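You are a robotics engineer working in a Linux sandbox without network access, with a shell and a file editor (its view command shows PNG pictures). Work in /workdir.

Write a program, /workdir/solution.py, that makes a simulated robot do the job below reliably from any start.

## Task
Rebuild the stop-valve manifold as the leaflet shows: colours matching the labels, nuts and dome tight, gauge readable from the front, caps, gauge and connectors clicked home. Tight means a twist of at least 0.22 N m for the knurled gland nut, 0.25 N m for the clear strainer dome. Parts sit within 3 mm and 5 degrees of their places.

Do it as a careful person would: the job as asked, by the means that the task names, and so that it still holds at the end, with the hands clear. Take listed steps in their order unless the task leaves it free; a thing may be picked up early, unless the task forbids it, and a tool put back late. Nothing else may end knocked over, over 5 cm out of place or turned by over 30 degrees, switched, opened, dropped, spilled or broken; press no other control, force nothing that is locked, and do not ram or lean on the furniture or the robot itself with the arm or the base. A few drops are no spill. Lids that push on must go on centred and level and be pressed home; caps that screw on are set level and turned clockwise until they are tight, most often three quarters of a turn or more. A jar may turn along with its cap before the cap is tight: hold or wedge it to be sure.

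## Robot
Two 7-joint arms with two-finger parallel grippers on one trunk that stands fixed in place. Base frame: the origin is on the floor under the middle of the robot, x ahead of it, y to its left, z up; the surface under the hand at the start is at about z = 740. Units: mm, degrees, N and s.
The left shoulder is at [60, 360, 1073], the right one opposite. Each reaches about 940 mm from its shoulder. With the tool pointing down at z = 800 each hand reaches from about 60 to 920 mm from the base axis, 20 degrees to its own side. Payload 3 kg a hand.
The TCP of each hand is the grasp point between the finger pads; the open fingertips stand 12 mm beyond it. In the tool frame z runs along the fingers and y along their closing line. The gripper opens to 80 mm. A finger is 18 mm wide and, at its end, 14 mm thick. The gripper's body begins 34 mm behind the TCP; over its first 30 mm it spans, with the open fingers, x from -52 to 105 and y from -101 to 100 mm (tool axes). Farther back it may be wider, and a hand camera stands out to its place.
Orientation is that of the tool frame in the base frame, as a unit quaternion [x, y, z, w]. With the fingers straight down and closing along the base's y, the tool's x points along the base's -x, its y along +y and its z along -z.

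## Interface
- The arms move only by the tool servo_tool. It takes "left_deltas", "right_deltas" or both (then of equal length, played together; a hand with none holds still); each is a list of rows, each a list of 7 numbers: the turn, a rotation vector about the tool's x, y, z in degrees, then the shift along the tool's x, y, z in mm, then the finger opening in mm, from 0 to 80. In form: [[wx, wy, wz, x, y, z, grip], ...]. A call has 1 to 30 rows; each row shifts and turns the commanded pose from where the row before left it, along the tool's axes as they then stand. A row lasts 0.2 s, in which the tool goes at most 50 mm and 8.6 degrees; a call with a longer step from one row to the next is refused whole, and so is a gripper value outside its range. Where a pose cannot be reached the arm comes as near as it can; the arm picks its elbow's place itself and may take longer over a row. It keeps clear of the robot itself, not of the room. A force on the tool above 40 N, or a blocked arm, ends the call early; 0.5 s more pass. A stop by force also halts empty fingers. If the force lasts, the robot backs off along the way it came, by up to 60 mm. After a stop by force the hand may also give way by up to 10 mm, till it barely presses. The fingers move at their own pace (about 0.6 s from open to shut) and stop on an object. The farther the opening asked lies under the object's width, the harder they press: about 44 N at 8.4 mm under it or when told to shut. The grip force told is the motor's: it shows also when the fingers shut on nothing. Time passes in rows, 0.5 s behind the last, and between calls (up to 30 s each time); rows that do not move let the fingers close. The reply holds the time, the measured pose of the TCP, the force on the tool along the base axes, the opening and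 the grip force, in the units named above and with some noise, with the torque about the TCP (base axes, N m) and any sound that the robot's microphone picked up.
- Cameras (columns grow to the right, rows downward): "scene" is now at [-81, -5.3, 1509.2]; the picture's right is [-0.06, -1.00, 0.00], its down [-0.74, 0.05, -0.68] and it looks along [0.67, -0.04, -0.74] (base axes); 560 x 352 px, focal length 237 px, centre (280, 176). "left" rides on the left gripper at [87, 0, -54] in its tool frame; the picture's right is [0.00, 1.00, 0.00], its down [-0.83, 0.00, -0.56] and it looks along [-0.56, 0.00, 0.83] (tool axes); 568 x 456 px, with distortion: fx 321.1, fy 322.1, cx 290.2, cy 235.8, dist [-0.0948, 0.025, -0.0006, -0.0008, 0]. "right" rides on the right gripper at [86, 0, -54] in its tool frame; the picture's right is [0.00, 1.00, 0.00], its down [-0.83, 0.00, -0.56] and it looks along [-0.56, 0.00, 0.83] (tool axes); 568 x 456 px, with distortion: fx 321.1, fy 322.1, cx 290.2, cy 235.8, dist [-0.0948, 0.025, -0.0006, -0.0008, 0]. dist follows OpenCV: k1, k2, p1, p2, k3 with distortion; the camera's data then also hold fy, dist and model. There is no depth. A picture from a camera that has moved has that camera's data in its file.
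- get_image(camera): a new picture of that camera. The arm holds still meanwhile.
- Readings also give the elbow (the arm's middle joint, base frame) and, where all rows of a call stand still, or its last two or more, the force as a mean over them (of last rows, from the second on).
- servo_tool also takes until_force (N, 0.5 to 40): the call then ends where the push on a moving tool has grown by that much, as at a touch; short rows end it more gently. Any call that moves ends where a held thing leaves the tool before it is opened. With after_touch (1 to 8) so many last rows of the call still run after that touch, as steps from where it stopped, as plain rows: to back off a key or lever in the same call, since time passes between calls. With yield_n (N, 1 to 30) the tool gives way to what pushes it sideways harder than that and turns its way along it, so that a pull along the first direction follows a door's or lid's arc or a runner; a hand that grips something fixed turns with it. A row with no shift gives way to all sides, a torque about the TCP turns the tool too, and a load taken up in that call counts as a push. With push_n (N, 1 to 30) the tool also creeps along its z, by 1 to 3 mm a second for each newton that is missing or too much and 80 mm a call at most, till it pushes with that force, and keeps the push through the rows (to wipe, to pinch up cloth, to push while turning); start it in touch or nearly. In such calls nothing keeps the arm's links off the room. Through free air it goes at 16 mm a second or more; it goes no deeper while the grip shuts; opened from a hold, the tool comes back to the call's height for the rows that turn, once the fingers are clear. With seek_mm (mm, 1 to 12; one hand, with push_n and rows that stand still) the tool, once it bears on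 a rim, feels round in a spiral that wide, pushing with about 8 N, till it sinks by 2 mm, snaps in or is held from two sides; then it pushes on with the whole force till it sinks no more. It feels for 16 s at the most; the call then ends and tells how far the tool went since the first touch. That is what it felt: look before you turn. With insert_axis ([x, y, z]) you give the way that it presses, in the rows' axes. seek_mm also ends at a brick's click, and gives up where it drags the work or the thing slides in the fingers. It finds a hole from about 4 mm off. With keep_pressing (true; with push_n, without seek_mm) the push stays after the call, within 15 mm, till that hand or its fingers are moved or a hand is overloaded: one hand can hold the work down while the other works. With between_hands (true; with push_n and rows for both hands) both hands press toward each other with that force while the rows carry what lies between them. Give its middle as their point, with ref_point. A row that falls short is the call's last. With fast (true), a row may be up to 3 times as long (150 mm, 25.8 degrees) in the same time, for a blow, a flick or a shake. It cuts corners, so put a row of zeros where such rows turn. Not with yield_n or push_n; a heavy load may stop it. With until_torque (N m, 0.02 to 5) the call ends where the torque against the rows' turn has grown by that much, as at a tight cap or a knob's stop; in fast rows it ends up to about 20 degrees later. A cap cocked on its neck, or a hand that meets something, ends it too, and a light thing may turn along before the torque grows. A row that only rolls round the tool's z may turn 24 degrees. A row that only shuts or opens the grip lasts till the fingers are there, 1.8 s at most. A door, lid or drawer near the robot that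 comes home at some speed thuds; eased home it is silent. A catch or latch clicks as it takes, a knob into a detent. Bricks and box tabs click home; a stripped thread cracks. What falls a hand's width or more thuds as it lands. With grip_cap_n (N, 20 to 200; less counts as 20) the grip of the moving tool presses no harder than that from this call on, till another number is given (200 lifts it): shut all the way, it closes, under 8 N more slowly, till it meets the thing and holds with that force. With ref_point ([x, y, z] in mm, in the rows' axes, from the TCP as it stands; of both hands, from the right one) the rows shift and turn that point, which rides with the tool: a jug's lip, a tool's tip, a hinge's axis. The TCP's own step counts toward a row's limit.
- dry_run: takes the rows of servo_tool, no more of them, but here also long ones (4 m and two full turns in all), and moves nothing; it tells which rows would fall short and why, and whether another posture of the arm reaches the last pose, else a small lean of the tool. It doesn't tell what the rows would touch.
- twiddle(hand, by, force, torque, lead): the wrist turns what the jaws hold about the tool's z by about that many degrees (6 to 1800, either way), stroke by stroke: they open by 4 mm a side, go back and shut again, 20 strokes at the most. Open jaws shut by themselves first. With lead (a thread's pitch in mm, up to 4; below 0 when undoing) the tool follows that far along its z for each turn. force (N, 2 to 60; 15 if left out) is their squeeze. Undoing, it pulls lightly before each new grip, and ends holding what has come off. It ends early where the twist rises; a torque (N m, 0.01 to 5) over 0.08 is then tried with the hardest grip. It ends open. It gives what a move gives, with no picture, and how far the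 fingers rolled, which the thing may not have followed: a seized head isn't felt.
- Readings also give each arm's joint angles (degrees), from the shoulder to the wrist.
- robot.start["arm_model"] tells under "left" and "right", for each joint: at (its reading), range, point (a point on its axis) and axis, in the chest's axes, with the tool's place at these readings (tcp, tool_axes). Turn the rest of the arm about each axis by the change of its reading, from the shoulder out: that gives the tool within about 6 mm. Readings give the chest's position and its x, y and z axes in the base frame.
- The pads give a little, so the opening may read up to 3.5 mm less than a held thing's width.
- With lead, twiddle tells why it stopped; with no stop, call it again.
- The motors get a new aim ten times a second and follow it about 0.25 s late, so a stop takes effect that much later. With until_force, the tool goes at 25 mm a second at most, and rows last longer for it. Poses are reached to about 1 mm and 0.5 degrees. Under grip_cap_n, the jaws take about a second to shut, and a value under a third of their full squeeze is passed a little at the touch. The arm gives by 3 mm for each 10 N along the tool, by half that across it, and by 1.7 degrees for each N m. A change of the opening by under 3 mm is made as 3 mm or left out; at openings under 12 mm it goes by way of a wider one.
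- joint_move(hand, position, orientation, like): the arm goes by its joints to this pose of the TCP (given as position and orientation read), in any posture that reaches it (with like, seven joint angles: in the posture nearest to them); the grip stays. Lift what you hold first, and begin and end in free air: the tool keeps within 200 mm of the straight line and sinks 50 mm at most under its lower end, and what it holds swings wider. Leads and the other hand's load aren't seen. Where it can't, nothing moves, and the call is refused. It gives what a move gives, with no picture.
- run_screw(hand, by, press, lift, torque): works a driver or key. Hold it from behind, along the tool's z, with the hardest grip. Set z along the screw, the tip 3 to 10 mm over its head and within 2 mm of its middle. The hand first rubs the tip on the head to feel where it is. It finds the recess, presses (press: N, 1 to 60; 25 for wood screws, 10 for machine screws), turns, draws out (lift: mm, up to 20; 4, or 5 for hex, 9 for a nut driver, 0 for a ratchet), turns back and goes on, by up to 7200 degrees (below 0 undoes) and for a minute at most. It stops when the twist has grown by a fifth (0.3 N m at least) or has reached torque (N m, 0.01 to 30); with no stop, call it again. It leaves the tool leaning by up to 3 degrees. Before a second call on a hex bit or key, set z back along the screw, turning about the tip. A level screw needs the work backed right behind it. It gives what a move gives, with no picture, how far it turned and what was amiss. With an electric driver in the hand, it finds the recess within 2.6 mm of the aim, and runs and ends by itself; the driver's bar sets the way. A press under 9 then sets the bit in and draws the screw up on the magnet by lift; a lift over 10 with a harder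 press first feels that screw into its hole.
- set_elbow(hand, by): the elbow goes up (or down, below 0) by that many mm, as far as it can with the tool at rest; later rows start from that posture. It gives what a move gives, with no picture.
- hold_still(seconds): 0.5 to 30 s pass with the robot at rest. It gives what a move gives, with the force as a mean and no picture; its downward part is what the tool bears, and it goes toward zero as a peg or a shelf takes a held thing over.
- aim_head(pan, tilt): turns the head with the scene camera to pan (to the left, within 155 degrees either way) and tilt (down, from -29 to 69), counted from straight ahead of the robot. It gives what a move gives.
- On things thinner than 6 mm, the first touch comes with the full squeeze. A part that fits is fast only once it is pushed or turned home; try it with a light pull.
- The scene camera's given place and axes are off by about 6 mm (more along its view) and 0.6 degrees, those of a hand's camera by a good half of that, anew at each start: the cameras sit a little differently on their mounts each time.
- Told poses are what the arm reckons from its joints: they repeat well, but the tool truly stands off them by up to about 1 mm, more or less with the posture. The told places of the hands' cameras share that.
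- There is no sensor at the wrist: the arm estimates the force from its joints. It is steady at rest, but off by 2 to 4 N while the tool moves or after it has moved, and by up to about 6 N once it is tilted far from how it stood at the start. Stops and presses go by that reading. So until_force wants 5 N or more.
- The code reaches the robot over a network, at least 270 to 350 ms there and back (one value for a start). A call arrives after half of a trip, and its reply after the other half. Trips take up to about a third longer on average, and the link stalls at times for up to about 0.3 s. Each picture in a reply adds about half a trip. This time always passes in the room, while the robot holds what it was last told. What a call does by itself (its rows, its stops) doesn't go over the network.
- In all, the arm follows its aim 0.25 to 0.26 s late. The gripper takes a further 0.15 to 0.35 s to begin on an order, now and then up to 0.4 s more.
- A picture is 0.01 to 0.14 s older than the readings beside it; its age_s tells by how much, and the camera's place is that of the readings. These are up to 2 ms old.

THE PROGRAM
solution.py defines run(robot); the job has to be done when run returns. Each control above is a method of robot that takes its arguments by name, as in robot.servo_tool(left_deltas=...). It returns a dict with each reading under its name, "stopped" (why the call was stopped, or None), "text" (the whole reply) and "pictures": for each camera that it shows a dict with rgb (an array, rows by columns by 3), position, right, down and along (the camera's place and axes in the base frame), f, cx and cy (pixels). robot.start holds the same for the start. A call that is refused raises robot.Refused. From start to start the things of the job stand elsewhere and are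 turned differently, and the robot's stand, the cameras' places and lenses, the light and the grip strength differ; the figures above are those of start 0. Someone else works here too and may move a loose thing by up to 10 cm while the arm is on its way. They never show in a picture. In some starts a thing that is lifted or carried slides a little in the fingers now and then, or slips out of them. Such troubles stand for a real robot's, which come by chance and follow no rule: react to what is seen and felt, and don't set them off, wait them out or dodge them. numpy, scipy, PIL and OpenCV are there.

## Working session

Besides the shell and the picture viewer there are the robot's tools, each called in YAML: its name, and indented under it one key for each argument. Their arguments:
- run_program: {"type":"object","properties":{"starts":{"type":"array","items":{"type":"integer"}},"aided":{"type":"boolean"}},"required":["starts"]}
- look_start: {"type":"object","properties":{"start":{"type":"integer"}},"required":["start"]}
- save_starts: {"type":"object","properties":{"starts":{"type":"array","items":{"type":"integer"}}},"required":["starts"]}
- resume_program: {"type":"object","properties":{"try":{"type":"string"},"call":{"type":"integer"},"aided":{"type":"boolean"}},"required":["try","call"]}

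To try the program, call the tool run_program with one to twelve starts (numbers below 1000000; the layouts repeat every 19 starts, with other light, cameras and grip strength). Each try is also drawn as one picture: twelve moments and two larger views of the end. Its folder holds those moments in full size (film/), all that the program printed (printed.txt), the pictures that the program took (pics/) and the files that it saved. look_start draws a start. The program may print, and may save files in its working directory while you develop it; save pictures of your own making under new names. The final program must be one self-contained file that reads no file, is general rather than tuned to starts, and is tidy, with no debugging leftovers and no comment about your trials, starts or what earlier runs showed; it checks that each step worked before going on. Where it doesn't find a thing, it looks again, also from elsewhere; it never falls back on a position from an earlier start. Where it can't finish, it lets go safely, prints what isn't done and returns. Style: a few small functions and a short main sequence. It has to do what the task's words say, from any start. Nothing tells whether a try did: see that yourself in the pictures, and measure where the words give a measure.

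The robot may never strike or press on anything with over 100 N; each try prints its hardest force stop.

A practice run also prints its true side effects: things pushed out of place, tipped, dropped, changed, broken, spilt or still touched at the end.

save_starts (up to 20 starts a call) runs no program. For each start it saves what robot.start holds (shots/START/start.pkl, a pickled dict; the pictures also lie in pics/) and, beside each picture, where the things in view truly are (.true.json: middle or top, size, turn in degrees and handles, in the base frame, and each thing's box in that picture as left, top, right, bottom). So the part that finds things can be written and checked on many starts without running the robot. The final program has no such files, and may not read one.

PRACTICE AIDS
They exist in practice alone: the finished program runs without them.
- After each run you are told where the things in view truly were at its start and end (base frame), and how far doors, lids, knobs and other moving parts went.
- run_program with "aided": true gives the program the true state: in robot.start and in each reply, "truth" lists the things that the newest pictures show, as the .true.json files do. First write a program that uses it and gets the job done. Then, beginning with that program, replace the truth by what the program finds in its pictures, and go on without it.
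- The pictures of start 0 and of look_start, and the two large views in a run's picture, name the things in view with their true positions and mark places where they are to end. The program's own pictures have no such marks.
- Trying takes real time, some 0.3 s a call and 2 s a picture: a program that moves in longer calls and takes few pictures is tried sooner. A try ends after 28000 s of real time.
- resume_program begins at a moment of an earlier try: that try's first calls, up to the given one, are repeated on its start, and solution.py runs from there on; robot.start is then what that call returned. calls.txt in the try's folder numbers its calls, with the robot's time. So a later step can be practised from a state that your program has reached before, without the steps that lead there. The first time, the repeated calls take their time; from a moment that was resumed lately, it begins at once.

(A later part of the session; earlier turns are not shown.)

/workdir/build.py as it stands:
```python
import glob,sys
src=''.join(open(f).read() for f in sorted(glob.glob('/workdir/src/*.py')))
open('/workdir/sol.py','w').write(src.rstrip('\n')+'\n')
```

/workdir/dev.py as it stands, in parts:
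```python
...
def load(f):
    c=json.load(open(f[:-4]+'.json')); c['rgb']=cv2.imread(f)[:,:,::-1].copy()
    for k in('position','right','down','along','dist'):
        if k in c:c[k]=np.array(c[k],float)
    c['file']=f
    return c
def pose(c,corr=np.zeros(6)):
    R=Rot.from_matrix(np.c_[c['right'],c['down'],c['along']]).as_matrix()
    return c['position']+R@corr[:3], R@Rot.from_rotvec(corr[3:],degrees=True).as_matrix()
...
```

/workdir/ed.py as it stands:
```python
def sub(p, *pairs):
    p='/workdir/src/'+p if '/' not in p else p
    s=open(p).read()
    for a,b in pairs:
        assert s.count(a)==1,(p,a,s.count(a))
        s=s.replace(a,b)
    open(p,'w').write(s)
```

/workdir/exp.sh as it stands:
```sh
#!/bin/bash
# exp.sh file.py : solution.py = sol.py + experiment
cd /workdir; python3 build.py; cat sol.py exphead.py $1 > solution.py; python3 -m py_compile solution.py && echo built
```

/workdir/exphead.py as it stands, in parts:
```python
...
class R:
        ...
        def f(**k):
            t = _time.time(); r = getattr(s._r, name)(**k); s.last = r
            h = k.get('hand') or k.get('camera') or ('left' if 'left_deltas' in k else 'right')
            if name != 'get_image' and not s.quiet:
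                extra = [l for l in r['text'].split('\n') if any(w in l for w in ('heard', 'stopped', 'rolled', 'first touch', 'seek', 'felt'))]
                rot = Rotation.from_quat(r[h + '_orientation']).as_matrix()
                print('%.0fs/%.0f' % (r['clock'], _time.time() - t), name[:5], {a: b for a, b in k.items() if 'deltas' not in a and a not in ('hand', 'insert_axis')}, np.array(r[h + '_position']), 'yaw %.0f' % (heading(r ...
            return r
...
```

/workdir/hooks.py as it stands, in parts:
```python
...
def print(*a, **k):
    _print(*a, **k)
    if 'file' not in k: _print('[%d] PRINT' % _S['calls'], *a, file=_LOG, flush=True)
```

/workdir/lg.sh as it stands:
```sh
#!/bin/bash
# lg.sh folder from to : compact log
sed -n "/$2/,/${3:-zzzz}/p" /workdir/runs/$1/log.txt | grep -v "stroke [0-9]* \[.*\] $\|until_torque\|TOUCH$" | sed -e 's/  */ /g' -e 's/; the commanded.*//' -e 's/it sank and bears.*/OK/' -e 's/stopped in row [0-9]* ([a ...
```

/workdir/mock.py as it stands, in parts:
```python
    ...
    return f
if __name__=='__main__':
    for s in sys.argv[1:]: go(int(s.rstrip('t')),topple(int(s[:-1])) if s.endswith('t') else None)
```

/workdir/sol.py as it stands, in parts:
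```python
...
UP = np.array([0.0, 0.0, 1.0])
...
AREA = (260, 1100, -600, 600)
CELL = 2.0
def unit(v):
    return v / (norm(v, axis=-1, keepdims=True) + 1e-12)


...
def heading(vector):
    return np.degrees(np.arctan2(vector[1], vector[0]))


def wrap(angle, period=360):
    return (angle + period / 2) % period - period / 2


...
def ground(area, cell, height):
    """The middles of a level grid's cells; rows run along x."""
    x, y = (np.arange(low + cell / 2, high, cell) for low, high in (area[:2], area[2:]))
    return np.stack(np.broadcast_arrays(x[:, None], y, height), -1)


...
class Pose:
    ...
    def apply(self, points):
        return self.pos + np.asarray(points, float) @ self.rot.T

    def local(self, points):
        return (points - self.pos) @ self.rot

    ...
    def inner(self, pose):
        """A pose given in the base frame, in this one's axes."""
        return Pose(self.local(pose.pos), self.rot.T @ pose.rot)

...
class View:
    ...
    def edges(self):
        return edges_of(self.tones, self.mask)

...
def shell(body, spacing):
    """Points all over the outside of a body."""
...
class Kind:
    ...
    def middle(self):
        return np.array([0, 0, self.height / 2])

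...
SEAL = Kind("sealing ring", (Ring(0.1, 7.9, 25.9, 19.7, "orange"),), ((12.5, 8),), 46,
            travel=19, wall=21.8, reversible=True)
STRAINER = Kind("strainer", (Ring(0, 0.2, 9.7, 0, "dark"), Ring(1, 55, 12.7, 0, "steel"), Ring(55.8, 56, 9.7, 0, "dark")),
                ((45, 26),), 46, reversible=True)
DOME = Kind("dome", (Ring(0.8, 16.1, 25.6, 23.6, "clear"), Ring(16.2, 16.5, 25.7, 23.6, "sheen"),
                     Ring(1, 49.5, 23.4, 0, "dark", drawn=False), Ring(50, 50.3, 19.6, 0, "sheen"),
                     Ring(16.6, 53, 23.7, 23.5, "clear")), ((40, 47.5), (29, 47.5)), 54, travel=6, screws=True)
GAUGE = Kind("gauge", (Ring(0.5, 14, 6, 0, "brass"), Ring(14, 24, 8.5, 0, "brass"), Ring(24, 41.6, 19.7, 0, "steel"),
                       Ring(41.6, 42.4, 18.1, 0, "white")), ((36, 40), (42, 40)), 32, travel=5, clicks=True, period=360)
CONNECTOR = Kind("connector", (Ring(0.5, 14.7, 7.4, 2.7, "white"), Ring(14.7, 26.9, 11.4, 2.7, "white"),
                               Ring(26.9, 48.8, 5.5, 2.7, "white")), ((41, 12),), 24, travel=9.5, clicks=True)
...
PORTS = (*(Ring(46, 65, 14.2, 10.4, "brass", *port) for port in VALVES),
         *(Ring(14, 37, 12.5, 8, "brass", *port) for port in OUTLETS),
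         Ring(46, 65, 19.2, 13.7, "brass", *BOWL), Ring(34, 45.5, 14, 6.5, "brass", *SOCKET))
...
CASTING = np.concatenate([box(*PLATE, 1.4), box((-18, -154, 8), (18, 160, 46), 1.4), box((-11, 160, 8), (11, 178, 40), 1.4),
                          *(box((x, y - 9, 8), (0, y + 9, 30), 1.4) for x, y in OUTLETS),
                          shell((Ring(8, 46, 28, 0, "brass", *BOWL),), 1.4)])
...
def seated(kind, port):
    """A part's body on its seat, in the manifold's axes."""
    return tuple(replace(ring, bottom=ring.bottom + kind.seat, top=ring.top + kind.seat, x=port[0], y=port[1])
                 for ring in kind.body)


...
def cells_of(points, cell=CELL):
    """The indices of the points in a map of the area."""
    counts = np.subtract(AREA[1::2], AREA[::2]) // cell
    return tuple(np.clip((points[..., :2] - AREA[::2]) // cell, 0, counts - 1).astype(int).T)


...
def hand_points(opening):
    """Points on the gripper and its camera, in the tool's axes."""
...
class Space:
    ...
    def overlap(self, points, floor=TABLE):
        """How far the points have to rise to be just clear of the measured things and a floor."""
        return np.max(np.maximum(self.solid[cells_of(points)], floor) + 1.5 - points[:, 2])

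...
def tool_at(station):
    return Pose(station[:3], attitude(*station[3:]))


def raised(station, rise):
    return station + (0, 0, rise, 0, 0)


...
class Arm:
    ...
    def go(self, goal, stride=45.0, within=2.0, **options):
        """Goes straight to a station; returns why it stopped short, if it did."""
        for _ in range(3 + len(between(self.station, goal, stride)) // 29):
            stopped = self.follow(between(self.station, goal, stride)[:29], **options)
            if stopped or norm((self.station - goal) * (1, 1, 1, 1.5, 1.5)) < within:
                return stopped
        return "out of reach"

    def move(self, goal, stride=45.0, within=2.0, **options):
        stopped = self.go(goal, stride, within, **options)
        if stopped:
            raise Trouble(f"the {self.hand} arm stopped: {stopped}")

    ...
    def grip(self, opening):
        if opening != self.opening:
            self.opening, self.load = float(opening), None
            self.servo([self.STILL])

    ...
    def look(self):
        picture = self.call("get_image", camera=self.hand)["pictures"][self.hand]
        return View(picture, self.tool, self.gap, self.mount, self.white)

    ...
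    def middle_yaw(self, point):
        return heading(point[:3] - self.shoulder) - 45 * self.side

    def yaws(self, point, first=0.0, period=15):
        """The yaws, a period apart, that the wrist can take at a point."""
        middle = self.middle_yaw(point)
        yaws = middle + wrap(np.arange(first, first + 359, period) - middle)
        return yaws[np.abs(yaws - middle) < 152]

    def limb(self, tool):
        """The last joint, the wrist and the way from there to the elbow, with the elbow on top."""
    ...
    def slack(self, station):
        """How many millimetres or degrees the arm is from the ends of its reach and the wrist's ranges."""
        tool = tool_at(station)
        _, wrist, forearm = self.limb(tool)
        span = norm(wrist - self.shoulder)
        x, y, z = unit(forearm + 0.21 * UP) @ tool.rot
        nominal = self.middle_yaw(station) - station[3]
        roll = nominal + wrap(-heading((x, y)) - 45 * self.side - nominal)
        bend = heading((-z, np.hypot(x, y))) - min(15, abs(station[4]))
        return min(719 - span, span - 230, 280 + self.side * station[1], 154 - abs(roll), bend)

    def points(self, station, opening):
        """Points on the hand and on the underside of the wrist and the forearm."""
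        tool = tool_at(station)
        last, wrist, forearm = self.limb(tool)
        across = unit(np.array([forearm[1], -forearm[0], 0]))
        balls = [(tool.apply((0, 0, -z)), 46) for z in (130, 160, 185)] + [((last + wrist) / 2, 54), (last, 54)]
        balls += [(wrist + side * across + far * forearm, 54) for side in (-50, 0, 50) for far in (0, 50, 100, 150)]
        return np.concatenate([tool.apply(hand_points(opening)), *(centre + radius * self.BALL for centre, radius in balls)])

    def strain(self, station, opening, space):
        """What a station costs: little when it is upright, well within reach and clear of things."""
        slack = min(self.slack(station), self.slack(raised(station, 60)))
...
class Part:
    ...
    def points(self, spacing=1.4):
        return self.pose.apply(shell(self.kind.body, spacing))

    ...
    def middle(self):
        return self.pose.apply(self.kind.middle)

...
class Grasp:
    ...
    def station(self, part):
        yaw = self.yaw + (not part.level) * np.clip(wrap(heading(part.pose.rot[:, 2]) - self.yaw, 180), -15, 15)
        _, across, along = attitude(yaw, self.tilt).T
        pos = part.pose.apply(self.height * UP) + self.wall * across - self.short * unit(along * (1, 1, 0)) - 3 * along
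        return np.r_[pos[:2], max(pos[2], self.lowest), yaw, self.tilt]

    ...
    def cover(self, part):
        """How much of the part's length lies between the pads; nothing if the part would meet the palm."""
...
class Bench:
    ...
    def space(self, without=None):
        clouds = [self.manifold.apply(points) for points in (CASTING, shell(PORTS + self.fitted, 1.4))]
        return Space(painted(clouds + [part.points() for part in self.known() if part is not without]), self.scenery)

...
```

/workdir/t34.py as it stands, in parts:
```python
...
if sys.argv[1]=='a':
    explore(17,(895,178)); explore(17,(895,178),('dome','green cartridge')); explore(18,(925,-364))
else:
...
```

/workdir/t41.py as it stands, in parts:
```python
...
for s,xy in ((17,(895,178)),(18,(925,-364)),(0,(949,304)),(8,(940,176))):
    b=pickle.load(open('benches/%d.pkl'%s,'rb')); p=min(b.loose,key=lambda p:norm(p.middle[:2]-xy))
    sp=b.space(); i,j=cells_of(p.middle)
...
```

View /workdir/pics/m1.png

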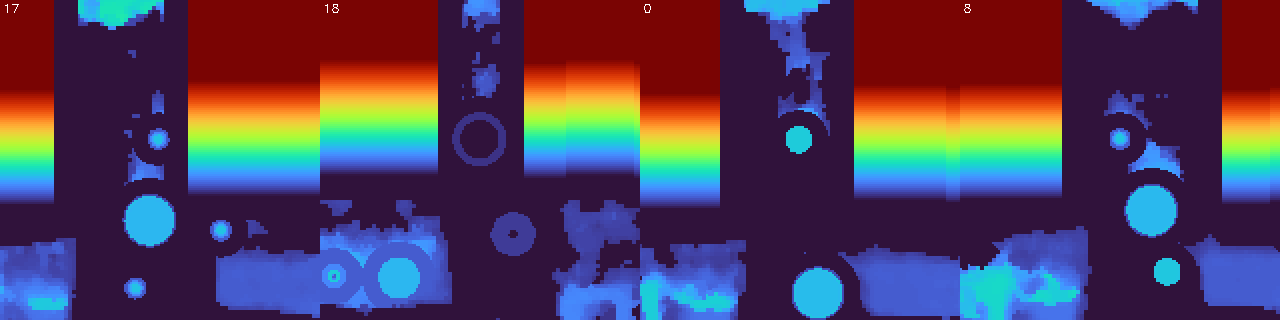

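```bash
cd /workdir && cat > t42.py <<'X'
from data import *; from sol import *
import sol,sys
from scipy.spatial import cKDTree
np.set_printoptions(precision=1,suppress=True)
def explore(s,xy,remove=(),play=11,edges=(-297,-210,210,345)):
    b=pickle.load(open('benches/%d.pkl'%s,'rb')); m=b.manifold
    p=min(b.loose,key=lambda p:norm(p.middle[:2]-xy)); order=[k for k,_ in b.steps]
    others=[q for q in b.loose if q is not p and order.index(q.kind)>=order.index(p.kind) and q.kind.name not in remove and norm(q.middle-p.middle)<400]
    y,h=np.meshgrid(np.arange(-500,600,2.),np.arange(0,290,2.)); P=np.stack([185+.577*h,y,h],-1)[(y<=edges[0])|((y>=edges[1])&(y<=edges[2]))|(y>=edges[3])]
    G=ground(AREA,CELL,0); G[...,2]=b.scenery; G=G[(b.scenery>0)&(G[...,0]<m.pos[0]+165)]
    fit=sum((seated(k,pt) for k,pt in b.steps if order.index(k)<order.index(p.kind)),())
    tree=cKDTree(np.concatenate([m.apply(P),m.apply(CASTING),m.apply(shell(PORTS+fit,2)),G]+[q.points(2) for q in others]))
    arm=b.arms[int(xy[1]<0)]; res=[]
    for yaw in arm.yaws(p.middle,period=7.5):
      for tilt in range(-80,46,5):
          if p.kind.wall and abs(tilt)>30: continue
          for (h,w),wall,short in itertools.product(p.kind.grips,{p.kind.wall,-p.kind.wall},(0,5)):
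            g=Grasp(arm,yaw,tilt,h,w,wall,short); st=g.station(p); z=st[2]
            st[2]+=max(0,741.5-tool_at(st).apply(hand_points(w+play))[:,2].min())
            sl=arm.slack(st)
            if sl<1 or st[2]>z+3: continue
            pts=arm.points(st,w+play); d=tree.query(pts,distance_upper_bound=20)[0]
            res.append((min(d.min(),20),yaw,tilt,h,wall,short,sl,g.cover(p)))
    print(s,p.kind.name,p.pose.pos,'without',remove)
    for x in sorted(res,key=lambda x:-x[0])[:7]: print('   clear %.1f yaw %.0f tilt %d h%d wall %d short %d slack %.0f cover %.1f'%x,flush=True)
if sys.argv[1]=='a':
    explore(17,(895,178)); explore(17,(895,178),('dome','green cartridge')); explore(18,(925,-364))
else: explore(8,(940,176)); explore(8,(940,176),('dome','strainer')); explore(0,(949,304))
X
python3 build.py; (python3 t42.py a > a.txt 2>&1 & python3 t42.py b > b.txt 2>&1; wait); cat a.txt b.txt
```

```text
17 blue cartridge [894.7 177.6 739. ] without ()
   clear 6.0 yaw -60 tilt 30 h46 wall 0 short 0 slack 4 cover 9.5
   clear 3.2 yaw -52 tilt 25 h33 wall 0 short 5 slack 5 cover 9.0
   clear 3.0 yaw -52 tilt 25 h33 wall 0 short 0 slack 1 cover 11.0
   clear 2.8 yaw -60 tilt 30 h46 wall 0 short 5 slack 7 cover 6.5
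   clear 2.3 yaw -60 tilt 30 h33 wall 0 short 5 slack 4 cover 8.5
   clear 2.2 yaw -60 tilt 30 h33 wall 0 short 0 slack 1 cover 11.5
   clear 1.9 yaw -52 tilt 30 h33 wall 0 short 5 slack 12 cover 8.5
17 blue cartridge [894.7 177.6 739. ] without ('dome', 'green cartridge')
   clear 6.0 yaw -60 tilt 30 h46 wall 0 short 0 slack 4 cover 9.5
   clear 3.5 yaw -60 tilt 30 h33 wall 0 short 5 slack 4 cover 8.5
   clear 3.2 yaw -52 tilt 25 h33 wall 0 short 5 slack 5 cover 9.0
   clear 3.0 yaw -52 tilt 25 h33 wall 0 short 0 slack 1 cover 11.0
   clear 2.8 yaw -60 tilt 30 h46 wall 0 short 5 slack 7 cover 6.5
   clear 2.2 yaw -60 tilt 30 h33 wall 0 short 0 slack 1 cover 11.5
   clear 1.9 yaw -52 tilt 30 h33 wall 0 short 5 slack 12 cover 8.5
18 sealing ring [ 924.8 -363.6  740.8] without ()
   clear 0.9 yaw -0 tilt 25 h12 wall -21 short 0 slack 3 cover 4.5
   clear 0.9 yaw 180 tilt -25 h12 wall 21 short 0 slack 3 cover 4.5
   clear 0.9 yaw -0 tilt 25 h12 wall -21 short 5 slack 8 cover 2.5
   clear 0.9 yaw 180 tilt -25 h12 wall 21 short 5 slack 8 cover 2.5
   clear 0.8 yaw -0 tilt 25 h12 wall 21 short 0 slack 3 cover 4.5
   clear 0.8 yaw 180 tilt -25 h12 wall -21 short 0 slack 3 cover 4.5
   clear 0.8 yaw -0 tilt 30 h12 wall -21 short 5 slack 9 cover 2.0
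8 blue cartridge [939.3 176.  740.9] without ()
   clear 5.9 yaw 0 tilt 40 h46 wall 0 short 5 slack 3 cover 6.5
   clear 1.4 yaw 0 tilt 45 h46 wall 0 short 0 slack 2 cover 10.5
   clear 1.0 yaw -180 tilt -45 h46 wall 0 short 0 slack 2 cover 10.5
   clear 0.9 yaw -195 tilt -40 h46 wall 0 short 5 slack 4 cover 6.5
   clear 0.9 yaw -15 tilt 40 h46 wall 0 short 5 slack 4 cover 6.5
   clear 0.8 yaw -23 tilt 45 h46 wall 0 short 0 slack 2 cover 10.5
   clear 0.8 yaw -180 tilt -45 h33 wall 0 short 5 slack 2 cover 9.0
8 blue cartridge [939.3 176.  740.9] without ('dome', 'strainer')
   clear 9.2 yaw -180 tilt -75 h46 wall 0 short 5 slack 3 cover 9.5
   clear 9.0 yaw 0 tilt 40 h46 wall 0 short 5 slack 3 cover 6.5
   clear 9.0 yaw -180 tilt -40 h46 wall 0 short 5 slack 3 cover 6.5
   clear 7.4 yaw -180 tilt -45 h46 wall 0 short 0 slack 2 cover 10.5
   clear 7.4 yaw 0 tilt 45 h46 wall 0 short 0 slack 2 cover 10.5
   clear 6.7 yaw -172 tilt -60 h46 wall 0 short 5 slack 2 cover 8.0
   clear 5.3 yaw -180 tilt -45 h33 wall 0 short 5 slack 2 cover 9.0
0 strainer [948.4 303.2 740.1] without ()
   clear 1.2 yaw -180 tilt -35 h45 wall 0 short 0 slack 2 cover 20.0
   clear 1.1 yaw -180 tilt -40 h45 wall 0 short 5 slack 1 cover 13.0
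   clear 1.0 yaw -180 tilt -80 h45 wall 0 short 5 slack 6 cover 16.5
   clear 1.0 yaw -158 tilt -55 h45 wall 0 short 5 slack 8 cover 14.0
   clear 1.0 yaw -165 tilt -60 h45 wall 0 short 0 slack 2 cover 18.5
   clear 0.9 yaw -23 tilt 40 h45 wall 0 short 5 slack 8 cover 13.0
   clear 0.9 yaw -150 tilt -65 h45 wall 0 short 0 slack 7 cover 17.5
```

```bash
cd /workdir && ./lg.sh 027_start0 "PLAN strainer" "PLAN dome" | head -50; cat > e9.py <<'X'
def run(robot):
    r=R(robot); a=Arm(r,'left'); b=Arm(r,'right'); b.move(b.rest,within=8)
    a.grip(0)
    st=np.array([800,100,900,0,35.]); a.move(raised(st,100),within=8); a.move(st)
    a.look()
    goal=st+(130,0,-60,0,0)
    print(a.go(goal,5,until_force=6),a.station)
    r.hold_still(seconds=1); a.look()
    print(a.go(goal,2,until_force=12),a.station)
    r.hold_still(seconds=1); a.look()
    a.move(st); a.look()
X
./exp.sh e9.py
```

```text
[436] PLAN strainer (0, 130) [949.7 303.6 740.4] lean 0 left yaw -180 tilt -40 h 45 STAGE t=884 cpu 0s J3 [10, 8]
[440] seen #99 [948.3 303.5 740.4] lean 0 spin 0 rate 0.48 last 0.48 err [-0.7 -0.5 0.4]
[442] seen #100 [948.6 303.8 739.6] lean 0 spin 0 rate 0.52 last 0.51 err [-0.4 -0.2 -0.4]
[444] seen #101 [948.9 303.7 739.9] lean 0 spin 0 rate 0.53 last 0.48 err [-0.1 -0.3 -0.1]
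[445] held [-24.2 0.2 40. ] [40. -0.2] gap 24.6
[448] {} [475.4 126.6 856.6] F [ 0.9 1.2 -0.3] gap 0.0 : the held thing left the tool
[448] PRINT strainer: it slipped out of the fingers
[448] SEARCH strainer [480.8 123.5 838. ]
[461] cands 0.39 [545. 85. 755.] L90; 0.14 [564. 183. 752.] L70; 0.12 [630. 192. 758.] L87; 0.07 [355. -3. 816.] L3; 0.07 [628. 128. 800.] L85;
[461] FOUND [545.2 85.5 754.6] lean 90 err [ 0.2 -0.5 1.6] #106
[461] truth [([545.0, 86.0, 753.0], 90)]
[461] PLAN strainer (0, 130) [521.1 99.7 754.4] lean 90 right yaw 150 tilt 20 h 45 STAGE t=936 cpu 1s J3 [38, 8]
[465] seen #107 [521.7 99.8 754.6] lean 90 spin -61 rate 0.50 last 0.50 err [ 0.7 -0.6 1.6]
[467] seen #108 [521.1 99.8 753.7] lean 90 spin -54 rate 0.46 last 0.34 err [ 0.1 -0.5 0.8]
[469] seen #109 [568.7 71.4 753.3] lean 90 spin -170 rate 0.39 last 0.25 err [-0.3 -0.3 0.4]
[470] held [13.6 -0. 7.3] [-70.3 0. ] gap 24.3
[476] SET DOWN [469.9 90.4 753. ] lean 90 lost True [478.7 75.3 819. 119.8 19.8]
[476] SEARCH strainer [469.9 90.4 753. ]
[490] cands 0.33 [466. 88. 754.] L89; 0.17 [566. 170. 746.] L67; 0.17 [565. 148. 749.] L67; 0.11 [348. -39. 815.] L11; 0.06 [623. 84. 802.] L84;
[490] FOUND [466.1 88.4 754.1] lean 89 err [0.1 0.4 1.1] #114
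[490] truth [([466.0, 88.0, 753.0], 90)]
[490] PLAN strainer (0, 130) [480.1 64.2 753.8] lean 89 right yaw 120 tilt -50 h 45 STAGE t=1002 cpu 1s J3 [141, -18]
[495] seen #115 [479.1 64.1 753.8] lean 89 spin 121 rate 0.44 last 0.44 err [-0.5 0.7 1.1]
[497] seen #116 [479.3 64.3 754.9] lean 90 spin 117 rate 0.49 last 0.46 err [-0.5 0.6 2. ]
[499] seen #117 [479.3 64.3 754.8] lean 90 spin 117 rate 0.50 last 0.47 err [-0.5 0.7 1.9]
[500] held [28.4 -0.2 37.9] [-39.7 0.3] gap 24.6
[507] SET DOWN [470.9 90.3 768. ] lean 0 lost False [472.8 87.4 842.2 119.8 39.8]
[510] PLAN strainer (0, 130) [470.9 90.3 740. ] lean 0 left yaw -30 tilt 0 h 45 t=1058 cpu 0s J3 [1, 5]
[513] seen #118 [471.4 92.3 740. ] lean 0 spin 120 rate 0.53 last 0.53 err [0.4 0.3 0. ]
[515] seen #119 [471.2 92.3 740.1] lean 0 spin 120 rate 0.58 last 0.56 err [0.2 0.3 0.1]
[517] seen #120 [471. 92.3 740.3] lean 0 spin 120 rate 0.58 last 0.53 err [-0. 0.3 0.3]
[518] held [-0.1 -0.2 48.3] [0.3 0.3] gap 25.0
[523] inhand #122 r 0.54 
[523] port [700.8 168. 740.4] moved [ 0. 0.3 -0. ] yaw -0.18 rate 0.47
[526] sink 6 short 17.2 side [ 0.3 -0.4] yaw -15 tilt -0.3
[527] {'push_n': 10, 'seek_mm': 4} [700.5 168.8 834.1] F [ 0.4 -3.4 6.8] gap 25.0 went: [-1.0, 1.0, 0.0]
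[530] port [700.9 167.8 740.4] moved [ 0.1 -0.2 0. ] yaw -0.07 rate 0.42
[530] INSPECT #123 strainer rise 0.5 rate 0.44 [False, False] err [-0.1 -1.2 0.4] 
[530] PLAN dome (0, 130) [795.3 284.4 740.3] lean 0 left yaw -45 tilt 0 h 40 t=1110 cpu 0s J3 [21, 5]
built
```

run_program:
  starts: [17]
  aided: true

```text
start 17: the program ran to its end; ended at 24 s after 13 calls; force stops 0; side effects: none; picture: runs/030_start17/film.png
truly, at the start (base frame, mm): red valve cartridge middle [746.0, 201.0, 767.0], turned 103.0 degrees; black handwheel middle [497.0, -191.0, 746.0], turned -54.0 degrees; blue valve cartridge middle [895.0, 178.0, 767.0], turned 161.0 degrees; black handwheel middle [528.0, -313.0, 746.0], turned 29.0 degrees; green valve cartridge middle [804.0, 115.0, 767.0], turned 11.0 degrees; black handwheel middle [771.0, -340.0, 746.0], turned -133.0 degrees; orange sealing ring middle [650.0, -301.0, 744.0], turned 121.0 degrees; gauze strainer middle [353.0, 54.0, 768.0], turned 85.0 degrees; knurled gland nut middle [523.0, 167.0, 747.0], turned 104.0 degrees; red index cap middle [501.0, -49.0, 747.0], turned -111.0 degrees; white hose connector middle [743.0, -68.0, 771.0], turned -92.0 degrees; knurled gland nut middle [605.0, 163.0, 747.0], turned -87.0 degrees; blue index cap middle [451.0, -60.0, 747.0], turned -67.0 degrees; white hose connector middle [741.0, -118.0, 771.0], turned -92.0 degrees; knurled gland nut middle [686.0, 154.0, 747.0], turned -178.0 degrees; green index cap middle [502.0, 14.0, 747.0], turned -92.0 degrees
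truly, at the end (base frame, mm): red valve cartridge middle [746.0, 201.0, 767.0], turned 103.0 degrees; black handwheel middle [497.0, -191.0, 746.0], turned -54.0 degrees; blue valve cartridge middle [895.0, 178.0, 767.0], turned 161.0 degrees; black handwheel middle [528.0, -313.0, 746.0], turned 29.0 degrees; green valve cartridge middle [804.0, 115.0, 767.0], turned 11.0 degrees; black handwheel middle [771.0, -340.0, 746.0], turned -133.0 degrees; orange sealing ring middle [650.0, -301.0, 744.0], turned 121.0 degrees; gauze strainer middle [353.0, 54.0, 768.0], turned 85.0 degrees; knurled gland nut middle [523.0, 167.0, 747.0], turned 104.0 degrees; white hose connector middle [743.0, -68.0, 771.0], turned -92.0 degrees; knurled gland nut middle [605.0, 163.0, 747.0], turned -87.0 degrees; white hose connector middle [741.0, -118.0, 771.0], turned -92.0 degrees; knurled gland nut middle [686.0, 154.0, 747.0], turned -178.0 degrees; white hose connector middle [739.0, -168.0, 771.0], turned -92.0 degrees; clear strainer dome middle [814.0, 187.0, 767.0], turned -91.0 degrees; pressure gauge middle [737.0, -232.0, 768.0], turned -92.0 degrees
3s/1 servo {} [ 379.1 -540.3 1059.9] yaw -0 F [ 2.2 -0.1  1.6] Tz -0.17 gap 80.0 0.1 
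5s/0 servo {} [ 491.8  179.7 1051.5] yaw 0 F [-0.9 -0.2  0.1] Tz -0.06 gap 0.0 23.2 
7s/1 servo {} [ 799.9  100.3 1000.4] yaw 0 F [-0.3 -0.8  0.5] Tz 0.24 gap 0.0 23.5 
9s/1 servo {} [800.4  99.9 899.8] yaw -0 F [-0.2 -0.1  2.1] Tz 0.21 gap 0.0 23.3 
15s/1 servo {'until_force': 6} [896.4  99.9 860.1] yaw -0 F [-0.4 -0.9  1.1] Tz 0.24 gap 0.0 23.3 stopped in row 23 (left hand): TOUCH; the commanded pose now lies on the row's line, as far along as the tool got
stopped in row 23 (left hand): the force on the tool changed by as much as was asked; the commanded pose now lies on the row's line, as far along as the tool got [896.4   99.9  860.1   -0.1   35.28]
17s/1 hold_ {'seconds': 1} [ 379.1 -540.3 1059.8] yaw -0 F [0.3 2.3 1.6] Tz -0.22 gap 80.0 0.0 
19s/1 servo {'until_force': 12} [896.5  98.9 859.5] yaw -0 F [-3.5 -0.5  3.1] Tz 0.3 gap 0.0 23.0 stopped in row 4 (left hand): TOUCH; the commanded pose now lies on the row's line, as far along as the tool got
stopped in row 4 (left hand): the force on the tool changed by as much as was asked; the commanded pose now lies on the row's line, as far along as the tool got [896.5   98.9  859.5   -0.15  35.17]
21s/1 hold_ {'seconds': 1} [ 378.9 -540.3 1059.9] yaw -0 F [-0.6  1.7  1.6] Tz -0.19 gap 80.0 0.0 
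23s/0 servo {} [800.3  99.9 899.6] yaw -0 F [ 0.3 -0.4  1.2] Tz 0.12 gap 0.0 23.5
```

```bash
cd /workdir && cat > t43.py <<'X'
from data import *; from sol import *
np.set_printoptions(precision=1,suppress=True,linewidth=200)
def why(b,p,g,opening):
    arm=g.arm; sp=b.space(p); st=g.station(p); pts=arm.points(st,opening); tool=tool_at(st)
    _,wrist,fore=arm.limb(tool); x,y,z=unit(fore+.21*UP)@tool.rot
    d=sp.maps[2][cells_of(pts)]-pts[:,2]; k=np.argsort(-d)[:2]
    print(st,'slack %.1f %.1f span %.0f bend %.0f'%(arm.slack(st),arm.slack(raised(st,60)),norm(wrist-arm.shoulder),heading((-z,np.hypot(x,y)))),'overlap %.1f'%sp.overlap(pts),[(tool.local(pts[i]).round(),pts[i].round(),round(float(d[i]))) for i in k])
b=pickle.load(open('benches/17.pkl','rb')); p=min(b.loose,key=lambda p:norm(p.middle[:2]-(895,178)))
print((b.scenery[cells_of(np.c_[np.full(20,930),np.arange(140,180,2)])]>800)*1)
why(b,p,Grasp(b.arms[0],-60,30,46,10),21)
b=pickle.load(open('benches/18.pkl','rb')); p=[q for q in b.loose if q.kind==SEAL][0]
b.loose=[q for q in b.loose if q.kind in (SEAL,STRAINER,DOME,GAUGE,CONNECTOR)]
for short in (4,18,35,50): why(b,p,Grasp(b.arms[1],180,-45,15.2,-11,short=short),0)
X
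python3 t43.py
```

```text
[1 1 1 1 0 0 0 0 0 0 0 0 0 0 0 0 0 0 0 0]
[894.  178.9 787.6 -60.   30. ] slack 3.6 11.9 span 715 bend 49 overlap -13.7 [(array([ 21., 102., -81.]), array([953., 281., 847.]), 110), (array([ 21., 102., -88.]), array([951., 284., 853.]), 104)]
[ 918.6 -363.6  758.2  180.   -45. ] slack -13.0 -12.3 span 690 bend 2 overlap -2.2 [(array([ 21.,  68., -34.]), array([ 909., -432.,  797.]), -11), (array([ 21.,  61., -34.]), array([ 909., -425.,  797.]), -11)]
[ 904.6 -363.6  758.2  180.   -45. ] slack -151.9 -35.2 span 677 bend 1 overlap -2.2 [(array([-21., -75., -34.]), array([ 866., -289.,  767.]), -12), (array([-21.,  95., -34.]), array([ 866., -459.,  767.]), -13)]
[ 887.6 -363.6  758.2  180.   -45. ] slack -158.8 -157.1 span 661 bend 4 overlap -2.2 [(array([-21., -54., -68.]), array([ 825., -309.,  791.]), -10), (array([-21., -61., -68.]), array([ 825., -302.,  791.]), -10)]
[ 872.6 -363.6  758.2  180.   -45. ] slack -159.6 -159.0 span 647 bend 7 overlap -2.2 [(array([-21., -54., -47.]), array([ 824., -309.,  777.]), 4), (array([-21., -61., -47.]), array([ 824., -302.,  777.]), 4)]
```

```bash
cd /workdir && cat > e9.py <<'X'
import pickle
def run(robot):
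    rng=np.random.default_rng(1); out=[]; t0=_time.time()
    a=Arm(robot,'left'); b=Arm(robot,'right'); b.move(b.rest,within=8); a.move(a.rest,within=8)
    while len(out)<1500 and _time.time()-t0<700:
        arm=a if len(out)%2 else b
        far=rng.random()<0.4
        goal=np.array([rng.uniform(700,960) if far else rng.uniform(350,700),arm.side*rng.uniform(-200,420),rng.uniform(755,820),0,rng.uniform(-62,42)])
        goal[3]=rng.choice(arm.yaws(goal))
        tool=tool_at(goal); _,wrist,fore=arm.limb(tool); span=norm(wrist-arm.shoulder)
        if span>722 or abs(goal[4])<8: continue
        if tool.rot[:2,2]@unit((goal[:3]-arm.shoulder)[:2])<0 and rng.random()<0.7: continue
        route=arm.route(goal); route[:,2]=np.maximum(route[:,2],goal[2]+110)
        pts=[route[0]]
        for s in (*route[1:],goal):
            n=int(max(abs(s[3]-pts[-1][3])/30,abs(s[4]-pts[-1][4])/30))+1; pts+=list(np.linspace(pts[-1],s,n+1)[1:])
        tools=[arm.tool]+[tool_at(s) for s in pts[1:]]
        steps=[p.inner(q) for p,q in zip(tools,tools[1:])]
        rows=[[*map(float,Rotation.from_matrix(s.rot).as_rotvec(degrees=True)),*map(float,s.pos),80] for s in steps]
        try: r=robot.dry_run(**{arm.hand+'_deltas':rows})
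        except robot.Refused as e: print(e); continue
        out.append((arm.hand,goal,len(rows),r['text']))
        if len(out)<4: print(r['text'][:400],list(r))
    pickle.dump(out,open('dry.pkl','wb')); print(len(out),_time.time()-t0)
X
./exp.sh e9.py
```

```text
built
```

resume_program:
  try: "030_start17"
  call: 1
  aided: true

```text
start 17: the program ran to its end; ended at 602 s after 1502 calls; force stops 0; side effects: none; picture: runs/031_start17/film.png
truly, at the start (base frame, mm): red valve cartridge middle [746.0, 201.0, 767.0], turned 103.0 degrees; black handwheel middle [497.0, -191.0, 746.0], turned -54.0 degrees; blue valve cartridge middle [895.0, 178.0, 767.0], turned 161.0 degrees; black handwheel middle [528.0, -313.0, 746.0], turned 29.0 degrees; green valve cartridge middle [804.0, 115.0, 767.0], turned 11.0 degrees; black handwheel middle [771.0, -340.0, 746.0], turned -133.0 degrees; orange sealing ring middle [650.0, -301.0, 744.0], turned 121.0 degrees; gauze strainer middle [353.0, 54.0, 768.0], turned 85.0 degrees; knurled gland nut middle [523.0, 167.0, 747.0], turned 104.0 degrees; red index cap middle [501.0, -49.0, 747.0], turned -111.0 degrees; white hose connector middle [743.0, -68.0, 771.0], turned -92.0 degrees; knurled gland nut middle [605.0, 163.0, 747.0], turned -87.0 degrees; blue index cap middle [451.0, -60.0, 747.0], turned -67.0 degrees; white hose connector middle [741.0, -118.0, 771.0], turned -92.0 degrees; knurled gland nut middle [686.0, 154.0, 747.0], turned -178.0 degrees; green index cap middle [502.0, 14.0, 747.0], turned -92.0 degrees
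truly, at the end (base frame, mm): red valve cartridge middle [746.0, 201.0, 767.0], turned 103.0 degrees; black handwheel middle [497.0, -191.0, 746.0], turned -54.0 degrees; blue valve cartridge middle [895.0, 178.0, 767.0], turned 161.0 degrees; black handwheel middle [528.0, -313.0, 746.0], turned 29.0 degrees; green valve cartridge middle [804.0, 115.0, 767.0], turned 11.0 degrees; black handwheel middle [771.0, -340.0, 746.0], turned -133.0 degrees; orange sealing ring middle [650.0, -301.0, 744.0], turned 121.0 degrees; gauze strainer middle [353.0, 54.0, 768.0], turned 85.0 degrees; knurled gland nut middle [523.0, 167.0, 747.0], turned 104.0 degrees; red index cap middle [501.0, -49.0, 747.0], turned -111.0 degrees; white hose connector middle [743.0, -68.0, 771.0], turned -92.0 degrees; knurled gland nut middle [605.0, 163.0, 747.0], turned -87.0 degrees; blue index cap middle [451.0, -60.0, 747.0], turned -67.0 degrees; white hose connector middle [741.0, -118.0, 771.0], turned -92.0 degrees; knurled gland nut middle [686.0, 154.0, 747.0], turned -178.0 degrees; green index cap middle [502.0, 14.0, 747.0], turned -92.0 degrees
every row is in reach ['stopped', 'text', 'every row is in reach', 'truth', 'pictures']
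every row is in reach ['stopped', 'text', 'every row is in reach', 'truth', 'pictures']
every row is in reach ['stopped', 'text', 'every row is in reach', 'truth', 'pictures']
1500 224.47233033180237
```

```bash
cd /workdir && cat > t44.py <<'X'
from data import *; from sol import *
from collections import Counter
np.set_printoptions(precision=1,suppress=True,linewidth=200)
D=pickle.load(open('runs/031_start17/dry.pkl','rb')); B=pickle.load(open('benches/17.pkl','rb'))
R=[]
for hand,goal,n,text in D:
    arm=B.arms[hand=='right']; tool=tool_at(goal); last,wrist,fore=arm.limb(tool); f=unit(fore+.21*UP); along=tool.rot[:,2]; o=unit(last-wrist)
    a,b,c=-f@o,f@np.cross(along,o)*arm.side,-f@along
    why='ok' if 'every row' in text else ' '.join(sorted(set(re.findall(r'joint \d|too far|itself|own body|other arm|too near',text)))) or text[:150]
    R.append((heading((c,a)),np.degrees(np.arcsin(b)),norm(wrist-arm.shoulder),arm.slack(goal),why,goal,text,arm))
if __name__=='__main__':
    print(Counter(r[4] for r in R).most_common(12))
    print('slack>1:',Counter(r[4] for r in R if r[3]>1).most_common(12))
    im=np.full((700,1000,3),255,np.uint8)
    for a,b,span,sl,why,goal,*_ in R:
        col=(0,160,0) if why=='ok' else (0,0,255) if 'joint 6' in why else (255,0,0) if 'joint 7' in why else (0,0,0)
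        cv2.circle(im,(int(400+a*6),int(350-b*5.5)),4 if why!='ok' else 2,col,-1 if sl>1 else 1)
    for a in range(-60,100,20): cv2.line(im,(400+a*6,0),(400+a*6,700),(200,200,200)); cv2.putText(im,str(a),(402+a*6,12),0,.4,0)
    for b in range(-60,61,20): cv2.line(im,(0,int(350-b*5.5)),(1000,int(350-b*5.5)),(200,200,200)); cv2.putText(im,str(b),(0,int(348-b*5.5)),0,.4,0)
    cv2.imwrite('pics/m1.png',im)
    for r in [r for r in R if r[4]!='ok'][:5]: print(r[6][:300])
X
python3 t44.py
```

```text
[('ok', 1480), ('joint 4', 7), ('joint 2', 4), ('joint 5', 3), ("right hand would fall short: row 10, 11 (row 10: the arm would meet the robot's body; short by 0.0 mm and 4.0 degrees; no clear posture reaches the la", 1), ("left hand would fall short: row 10, 11 (row 10: the arm would meet the robot's body; short by 0.0 mm and 13.0 degrees; another posture of the arm reac", 1), ("left hand would fall short: row 9, 10, 11 (row 9: the arm would meet the robot's body; short by 0.0 mm and 16.0 degrees; no clear posture reaches the ", 1), ("left hand would fall short: row 9, 10 (row 9: the arm would meet the robot's body; short by 0.0 mm and 15.0 degrees; another posture of the arm reache", 1), ("left hand would fall short: row 5, 6, 7, 8 (row 5: the arm would meet the robot's body; short by 26.0 mm and 20.0 degrees; another posture of the arm ", 1), ("right hand would fall short: row 6, 7, 8 (row 6: the arm would meet the robot's body; short by 9.0 mm and 9.0 degrees; another posture of the arm reac", 1)]
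slack>1: [('ok', 1086), ("right hand would fall short: row 10, 11 (row 10: the arm would meet the robot's body; short by 0.0 mm and 4.0 degrees; no clear posture reaches the la", 1), ("left hand would fall short: row 10, 11 (row 10: the arm would meet the robot's body; short by 0.0 mm and 13.0 degrees; another posture of the arm reac", 1), ("left hand would fall short: row 9, 10, 11 (row 9: the arm would meet the robot's body; short by 0.0 mm and 16.0 degrees; no clear posture reaches the ", 1), ('joint 5', 1)]
right hand would fall short: row 10, 11 (row 10: the arm would meet the robot's body; short by 0.0 mm and 4.0 degrees; no clear posture reaches the last pose from here; it does with the tool turned by [8.0, 0.0, 13.0] degrees about the base axes)
left hand would fall short: row 10, 11 (row 10: the arm would meet the robot's body; short by 0.0 mm and 13.0 degrees; another posture of the arm reaches the last pose)
right hand would fall short: row 3, 4, 5 (row 3: joint 4 at its end (1 is at the shoulder); short by 0.0 mm and 5.0 degrees; another posture of the arm reaches the last pose)
right hand would fall short: row 10 (row 10: joint 5 at its end (1 is at the shoulder); short by 73.0 mm and 0.0 degrees; another posture of the arm reaches the last pose)
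left hand would fall short: row 9, 10, 11 (row 9: the arm would meet the robot's body; short by 0.0 mm and 16.0 degrees; no clear posture reaches the last pose from here; it does with the tool turned by [10.0, 0.0, 11.0] degrees about the base axes)
```

View /workdir/pics/m1.png

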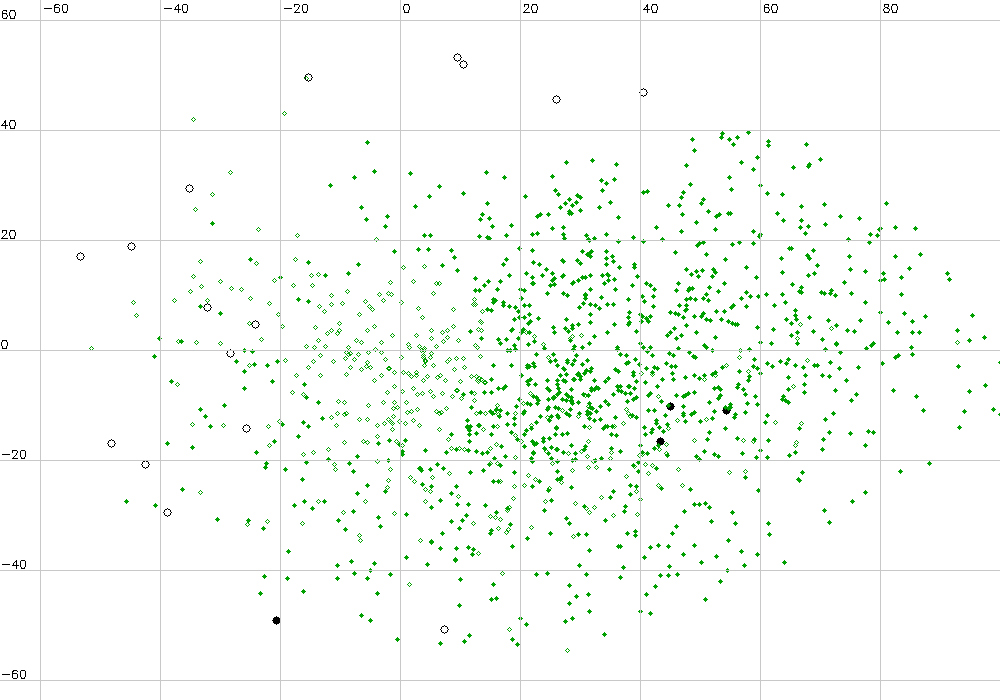

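```bash
cd /workdir && python3 - <<'X'
from ed import sub
sub('f_arm.py',("""        _, wrist, forearm = self.limb(tool)
        span = norm(wrist - self.shoulder)
        x, y, z = unit(forearm + 0.21 * UP) @ tool.rot
        nominal = self.middle_yaw(station) - station[3]
        roll = nominal + wrap(-heading((x, y)) - 45 * self.side - nominal)
        bend = heading((-z, np.hypot(x, y))) - min(15, abs(station[4]))
        return min(719 - span, span - 230, 280 + self.side * station[1], 154 - abs(roll), bend)
""","""        last, wrist, forearm = self.limb(tool)
        span, back, inward = norm(wrist - self.shoulder), unit(forearm + 0.21 * UP), unit(wrist - last)
        bend = heading((-back @ tool.rot[:, 2], back @ inward))
        spin = heading((back + max(0, 0.35 - back @ inward) * inward) @ tool.rot)
        nominal = self.middle_yaw(station) - station[3]
        roll = nominal + wrap(-spin - 45 * self.side - nominal)
        return min(719 - span, span - 230, 280 + self.side * station[1], 154 - abs(roll), bend + 18)
"""))
X
python3 build.py; python3 - <<'X'
from sol import *; import pickle
b=pickle.load(open('benches/8.pkl','rb')); a=b.arms[0]
for st in ([427.2,134.7,820.9,-60.3,40.1],[472.8,87.4,842.2,-60,39.8],[358,155,770,-30,0],[380,540,1060,0,0],[410,350,1030,0,0],[410,0,1030,0,0]): print(st,a.slack(np.array(st)))
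print(b.arms[1].slack(np.array([472.8,87.4,842.2,119.8,39.8])))
X
sed -i 's/period=7.5/period=5/; s/range(-80,46,5)/range(-70,46,5)/' t42.py; sed -i "s/explore(17,(895,178),('dome','green cartridge')); explore(18,(925,-364))/explore(17,(895,178),('dome','green cartridge'))/" t42.py; (python3 t42.py a > a.txt 2>&1 & python3 t42.py b > b.txt 2>&1; wait); cat a.txt b.txt
```

```text
[427.2, 134.7, 820.9, -60.3, 40.1] 1.9349145724011407
[472.8, 87.4, 842.2, -60, 39.8] 5.061459901148714
[358, 155, 770, -30, 0] 31.248250911021827
[380, 540, 1060, 0, 0] 79.82159179382712
[410, 350, 1030, 0, 0] 75.92887163963155
[410, 0, 1030, 0, 0] 63.19307054489762
58.20987555996729
17 blue cartridge [894.7 177.6 739. ] without ()
   clear 6.0 yaw -60 tilt 30 h46 wall 0 short 0 slack 4 cover 9.5
   clear 4.3 yaw -55 tilt 25 h33 wall 0 short 5 slack 3 cover 9.0
   clear 2.8 yaw -60 tilt 30 h46 wall 0 short 5 slack 7 cover 6.5
   clear 2.7 yaw -55 tilt 30 h33 wall 0 short 0 slack 6 cover 11.5
   clear 2.5 yaw -50 tilt 25 h33 wall 0 short 0 slack 3 cover 11.0
   clear 2.5 yaw -55 tilt 30 h46 wall 0 short 0 slack 9 cover 9.5
   clear 2.3 yaw -60 tilt 30 h33 wall 0 short 5 slack 4 cover 8.5
17 blue cartridge [894.7 177.6 739. ] without ('dome', 'green cartridge')
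   clear 6.0 yaw -60 tilt 30 h46 wall 0 short 0 slack 4 cover 9.5
   clear 4.3 yaw -55 tilt 25 h33 wall 0 short 5 slack 3 cover 9.0
   clear 4.0 yaw -55 tilt 30 h33 wall 0 short 0 slack 6 cover 11.5
   clear 3.5 yaw -60 tilt 30 h33 wall 0 short 5 slack 4 cover 8.5
   clear 2.8 yaw -60 tilt 30 h46 wall 0 short 5 slack 7 cover 6.5
   clear 2.5 yaw -50 tilt 25 h33 wall 0 short 0 slack 3 cover 11.0
   clear 2.5 yaw -55 tilt 30 h46 wall 0 short 0 slack 9 cover 9.5
8 blue cartridge [939.3 176.  740.9] without ()
   clear 5.9 yaw 0 tilt 40 h46 wall 0 short 5 slack 3 cover 6.5
   clear 5.2 yaw 0 tilt 45 h46 wall 0 short 5 slack 7 cover 7.0
   clear 4.0 yaw -5 tilt 45 h46 wall 0 short 5 slack 7 cover 7.0
   clear 1.5 yaw -5 tilt 40 h46 wall 0 short 5 slack 4 cover 6.5
   clear 1.4 yaw 0 tilt 45 h46 wall 0 short 0 slack 2 cover 10.5
   clear 1.0 yaw -175 tilt -45 h46 wall 0 short 5 slack 6 cover 7.0
   clear 1.0 yaw -170 tilt -45 h46 wall 0 short 5 slack 4 cover 7.0
8 blue cartridge [939.3 176.  740.9] without ('dome', 'strainer')
   clear 14.2 yaw -180 tilt -50 h46 wall 0 short 5 slack 8 cover 7.0
   clear 11.7 yaw -180 tilt -45 h46 wall 0 short 5 slack 7 cover 7.0
   clear 11.7 yaw 0 tilt 45 h46 wall 0 short 5 slack 7 cover 7.0
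   clear 9.8 yaw -180 tilt -50 h46 wall 0 short 0 slack 4 cover 10.0
   clear 9.0 yaw 0 tilt 40 h46 wall 0 short 5 slack 3 cover 6.5
   clear 9.0 yaw -180 tilt -40 h46 wall 0 short 5 slack 3 cover 6.5
   clear 8.8 yaw -175 tilt -55 h46 wall 0 short 5 slack 8 cover 7.5
0 strainer [948.4 303.2 740.1] without ()
   clear 5.8 yaw -180 tilt -60 h45 wall 0 short 5 slack 10 cover 14.5
   clear 5.2 yaw -180 tilt -50 h45 wall 0 short 5 slack 16 cover 13.5
   clear 3.7 yaw -180 tilt -60 h45 wall 0 short 0 slack 6 cover 18.5
   clear 2.9 yaw -180 tilt -45 h45 wall 0 short 5 slack 15 cover 13.5
   clear 2.1 yaw -180 tilt -55 h45 wall 0 short 0 slack 10 cover 19.5
   clear 2.0 yaw -180 tilt -55 h45 wall 0 short 5 slack 14 cover 14.0
   clear 1.9 yaw -185 tilt -60 h45 wall 0 short 5 slack 8 cover 14.5
```

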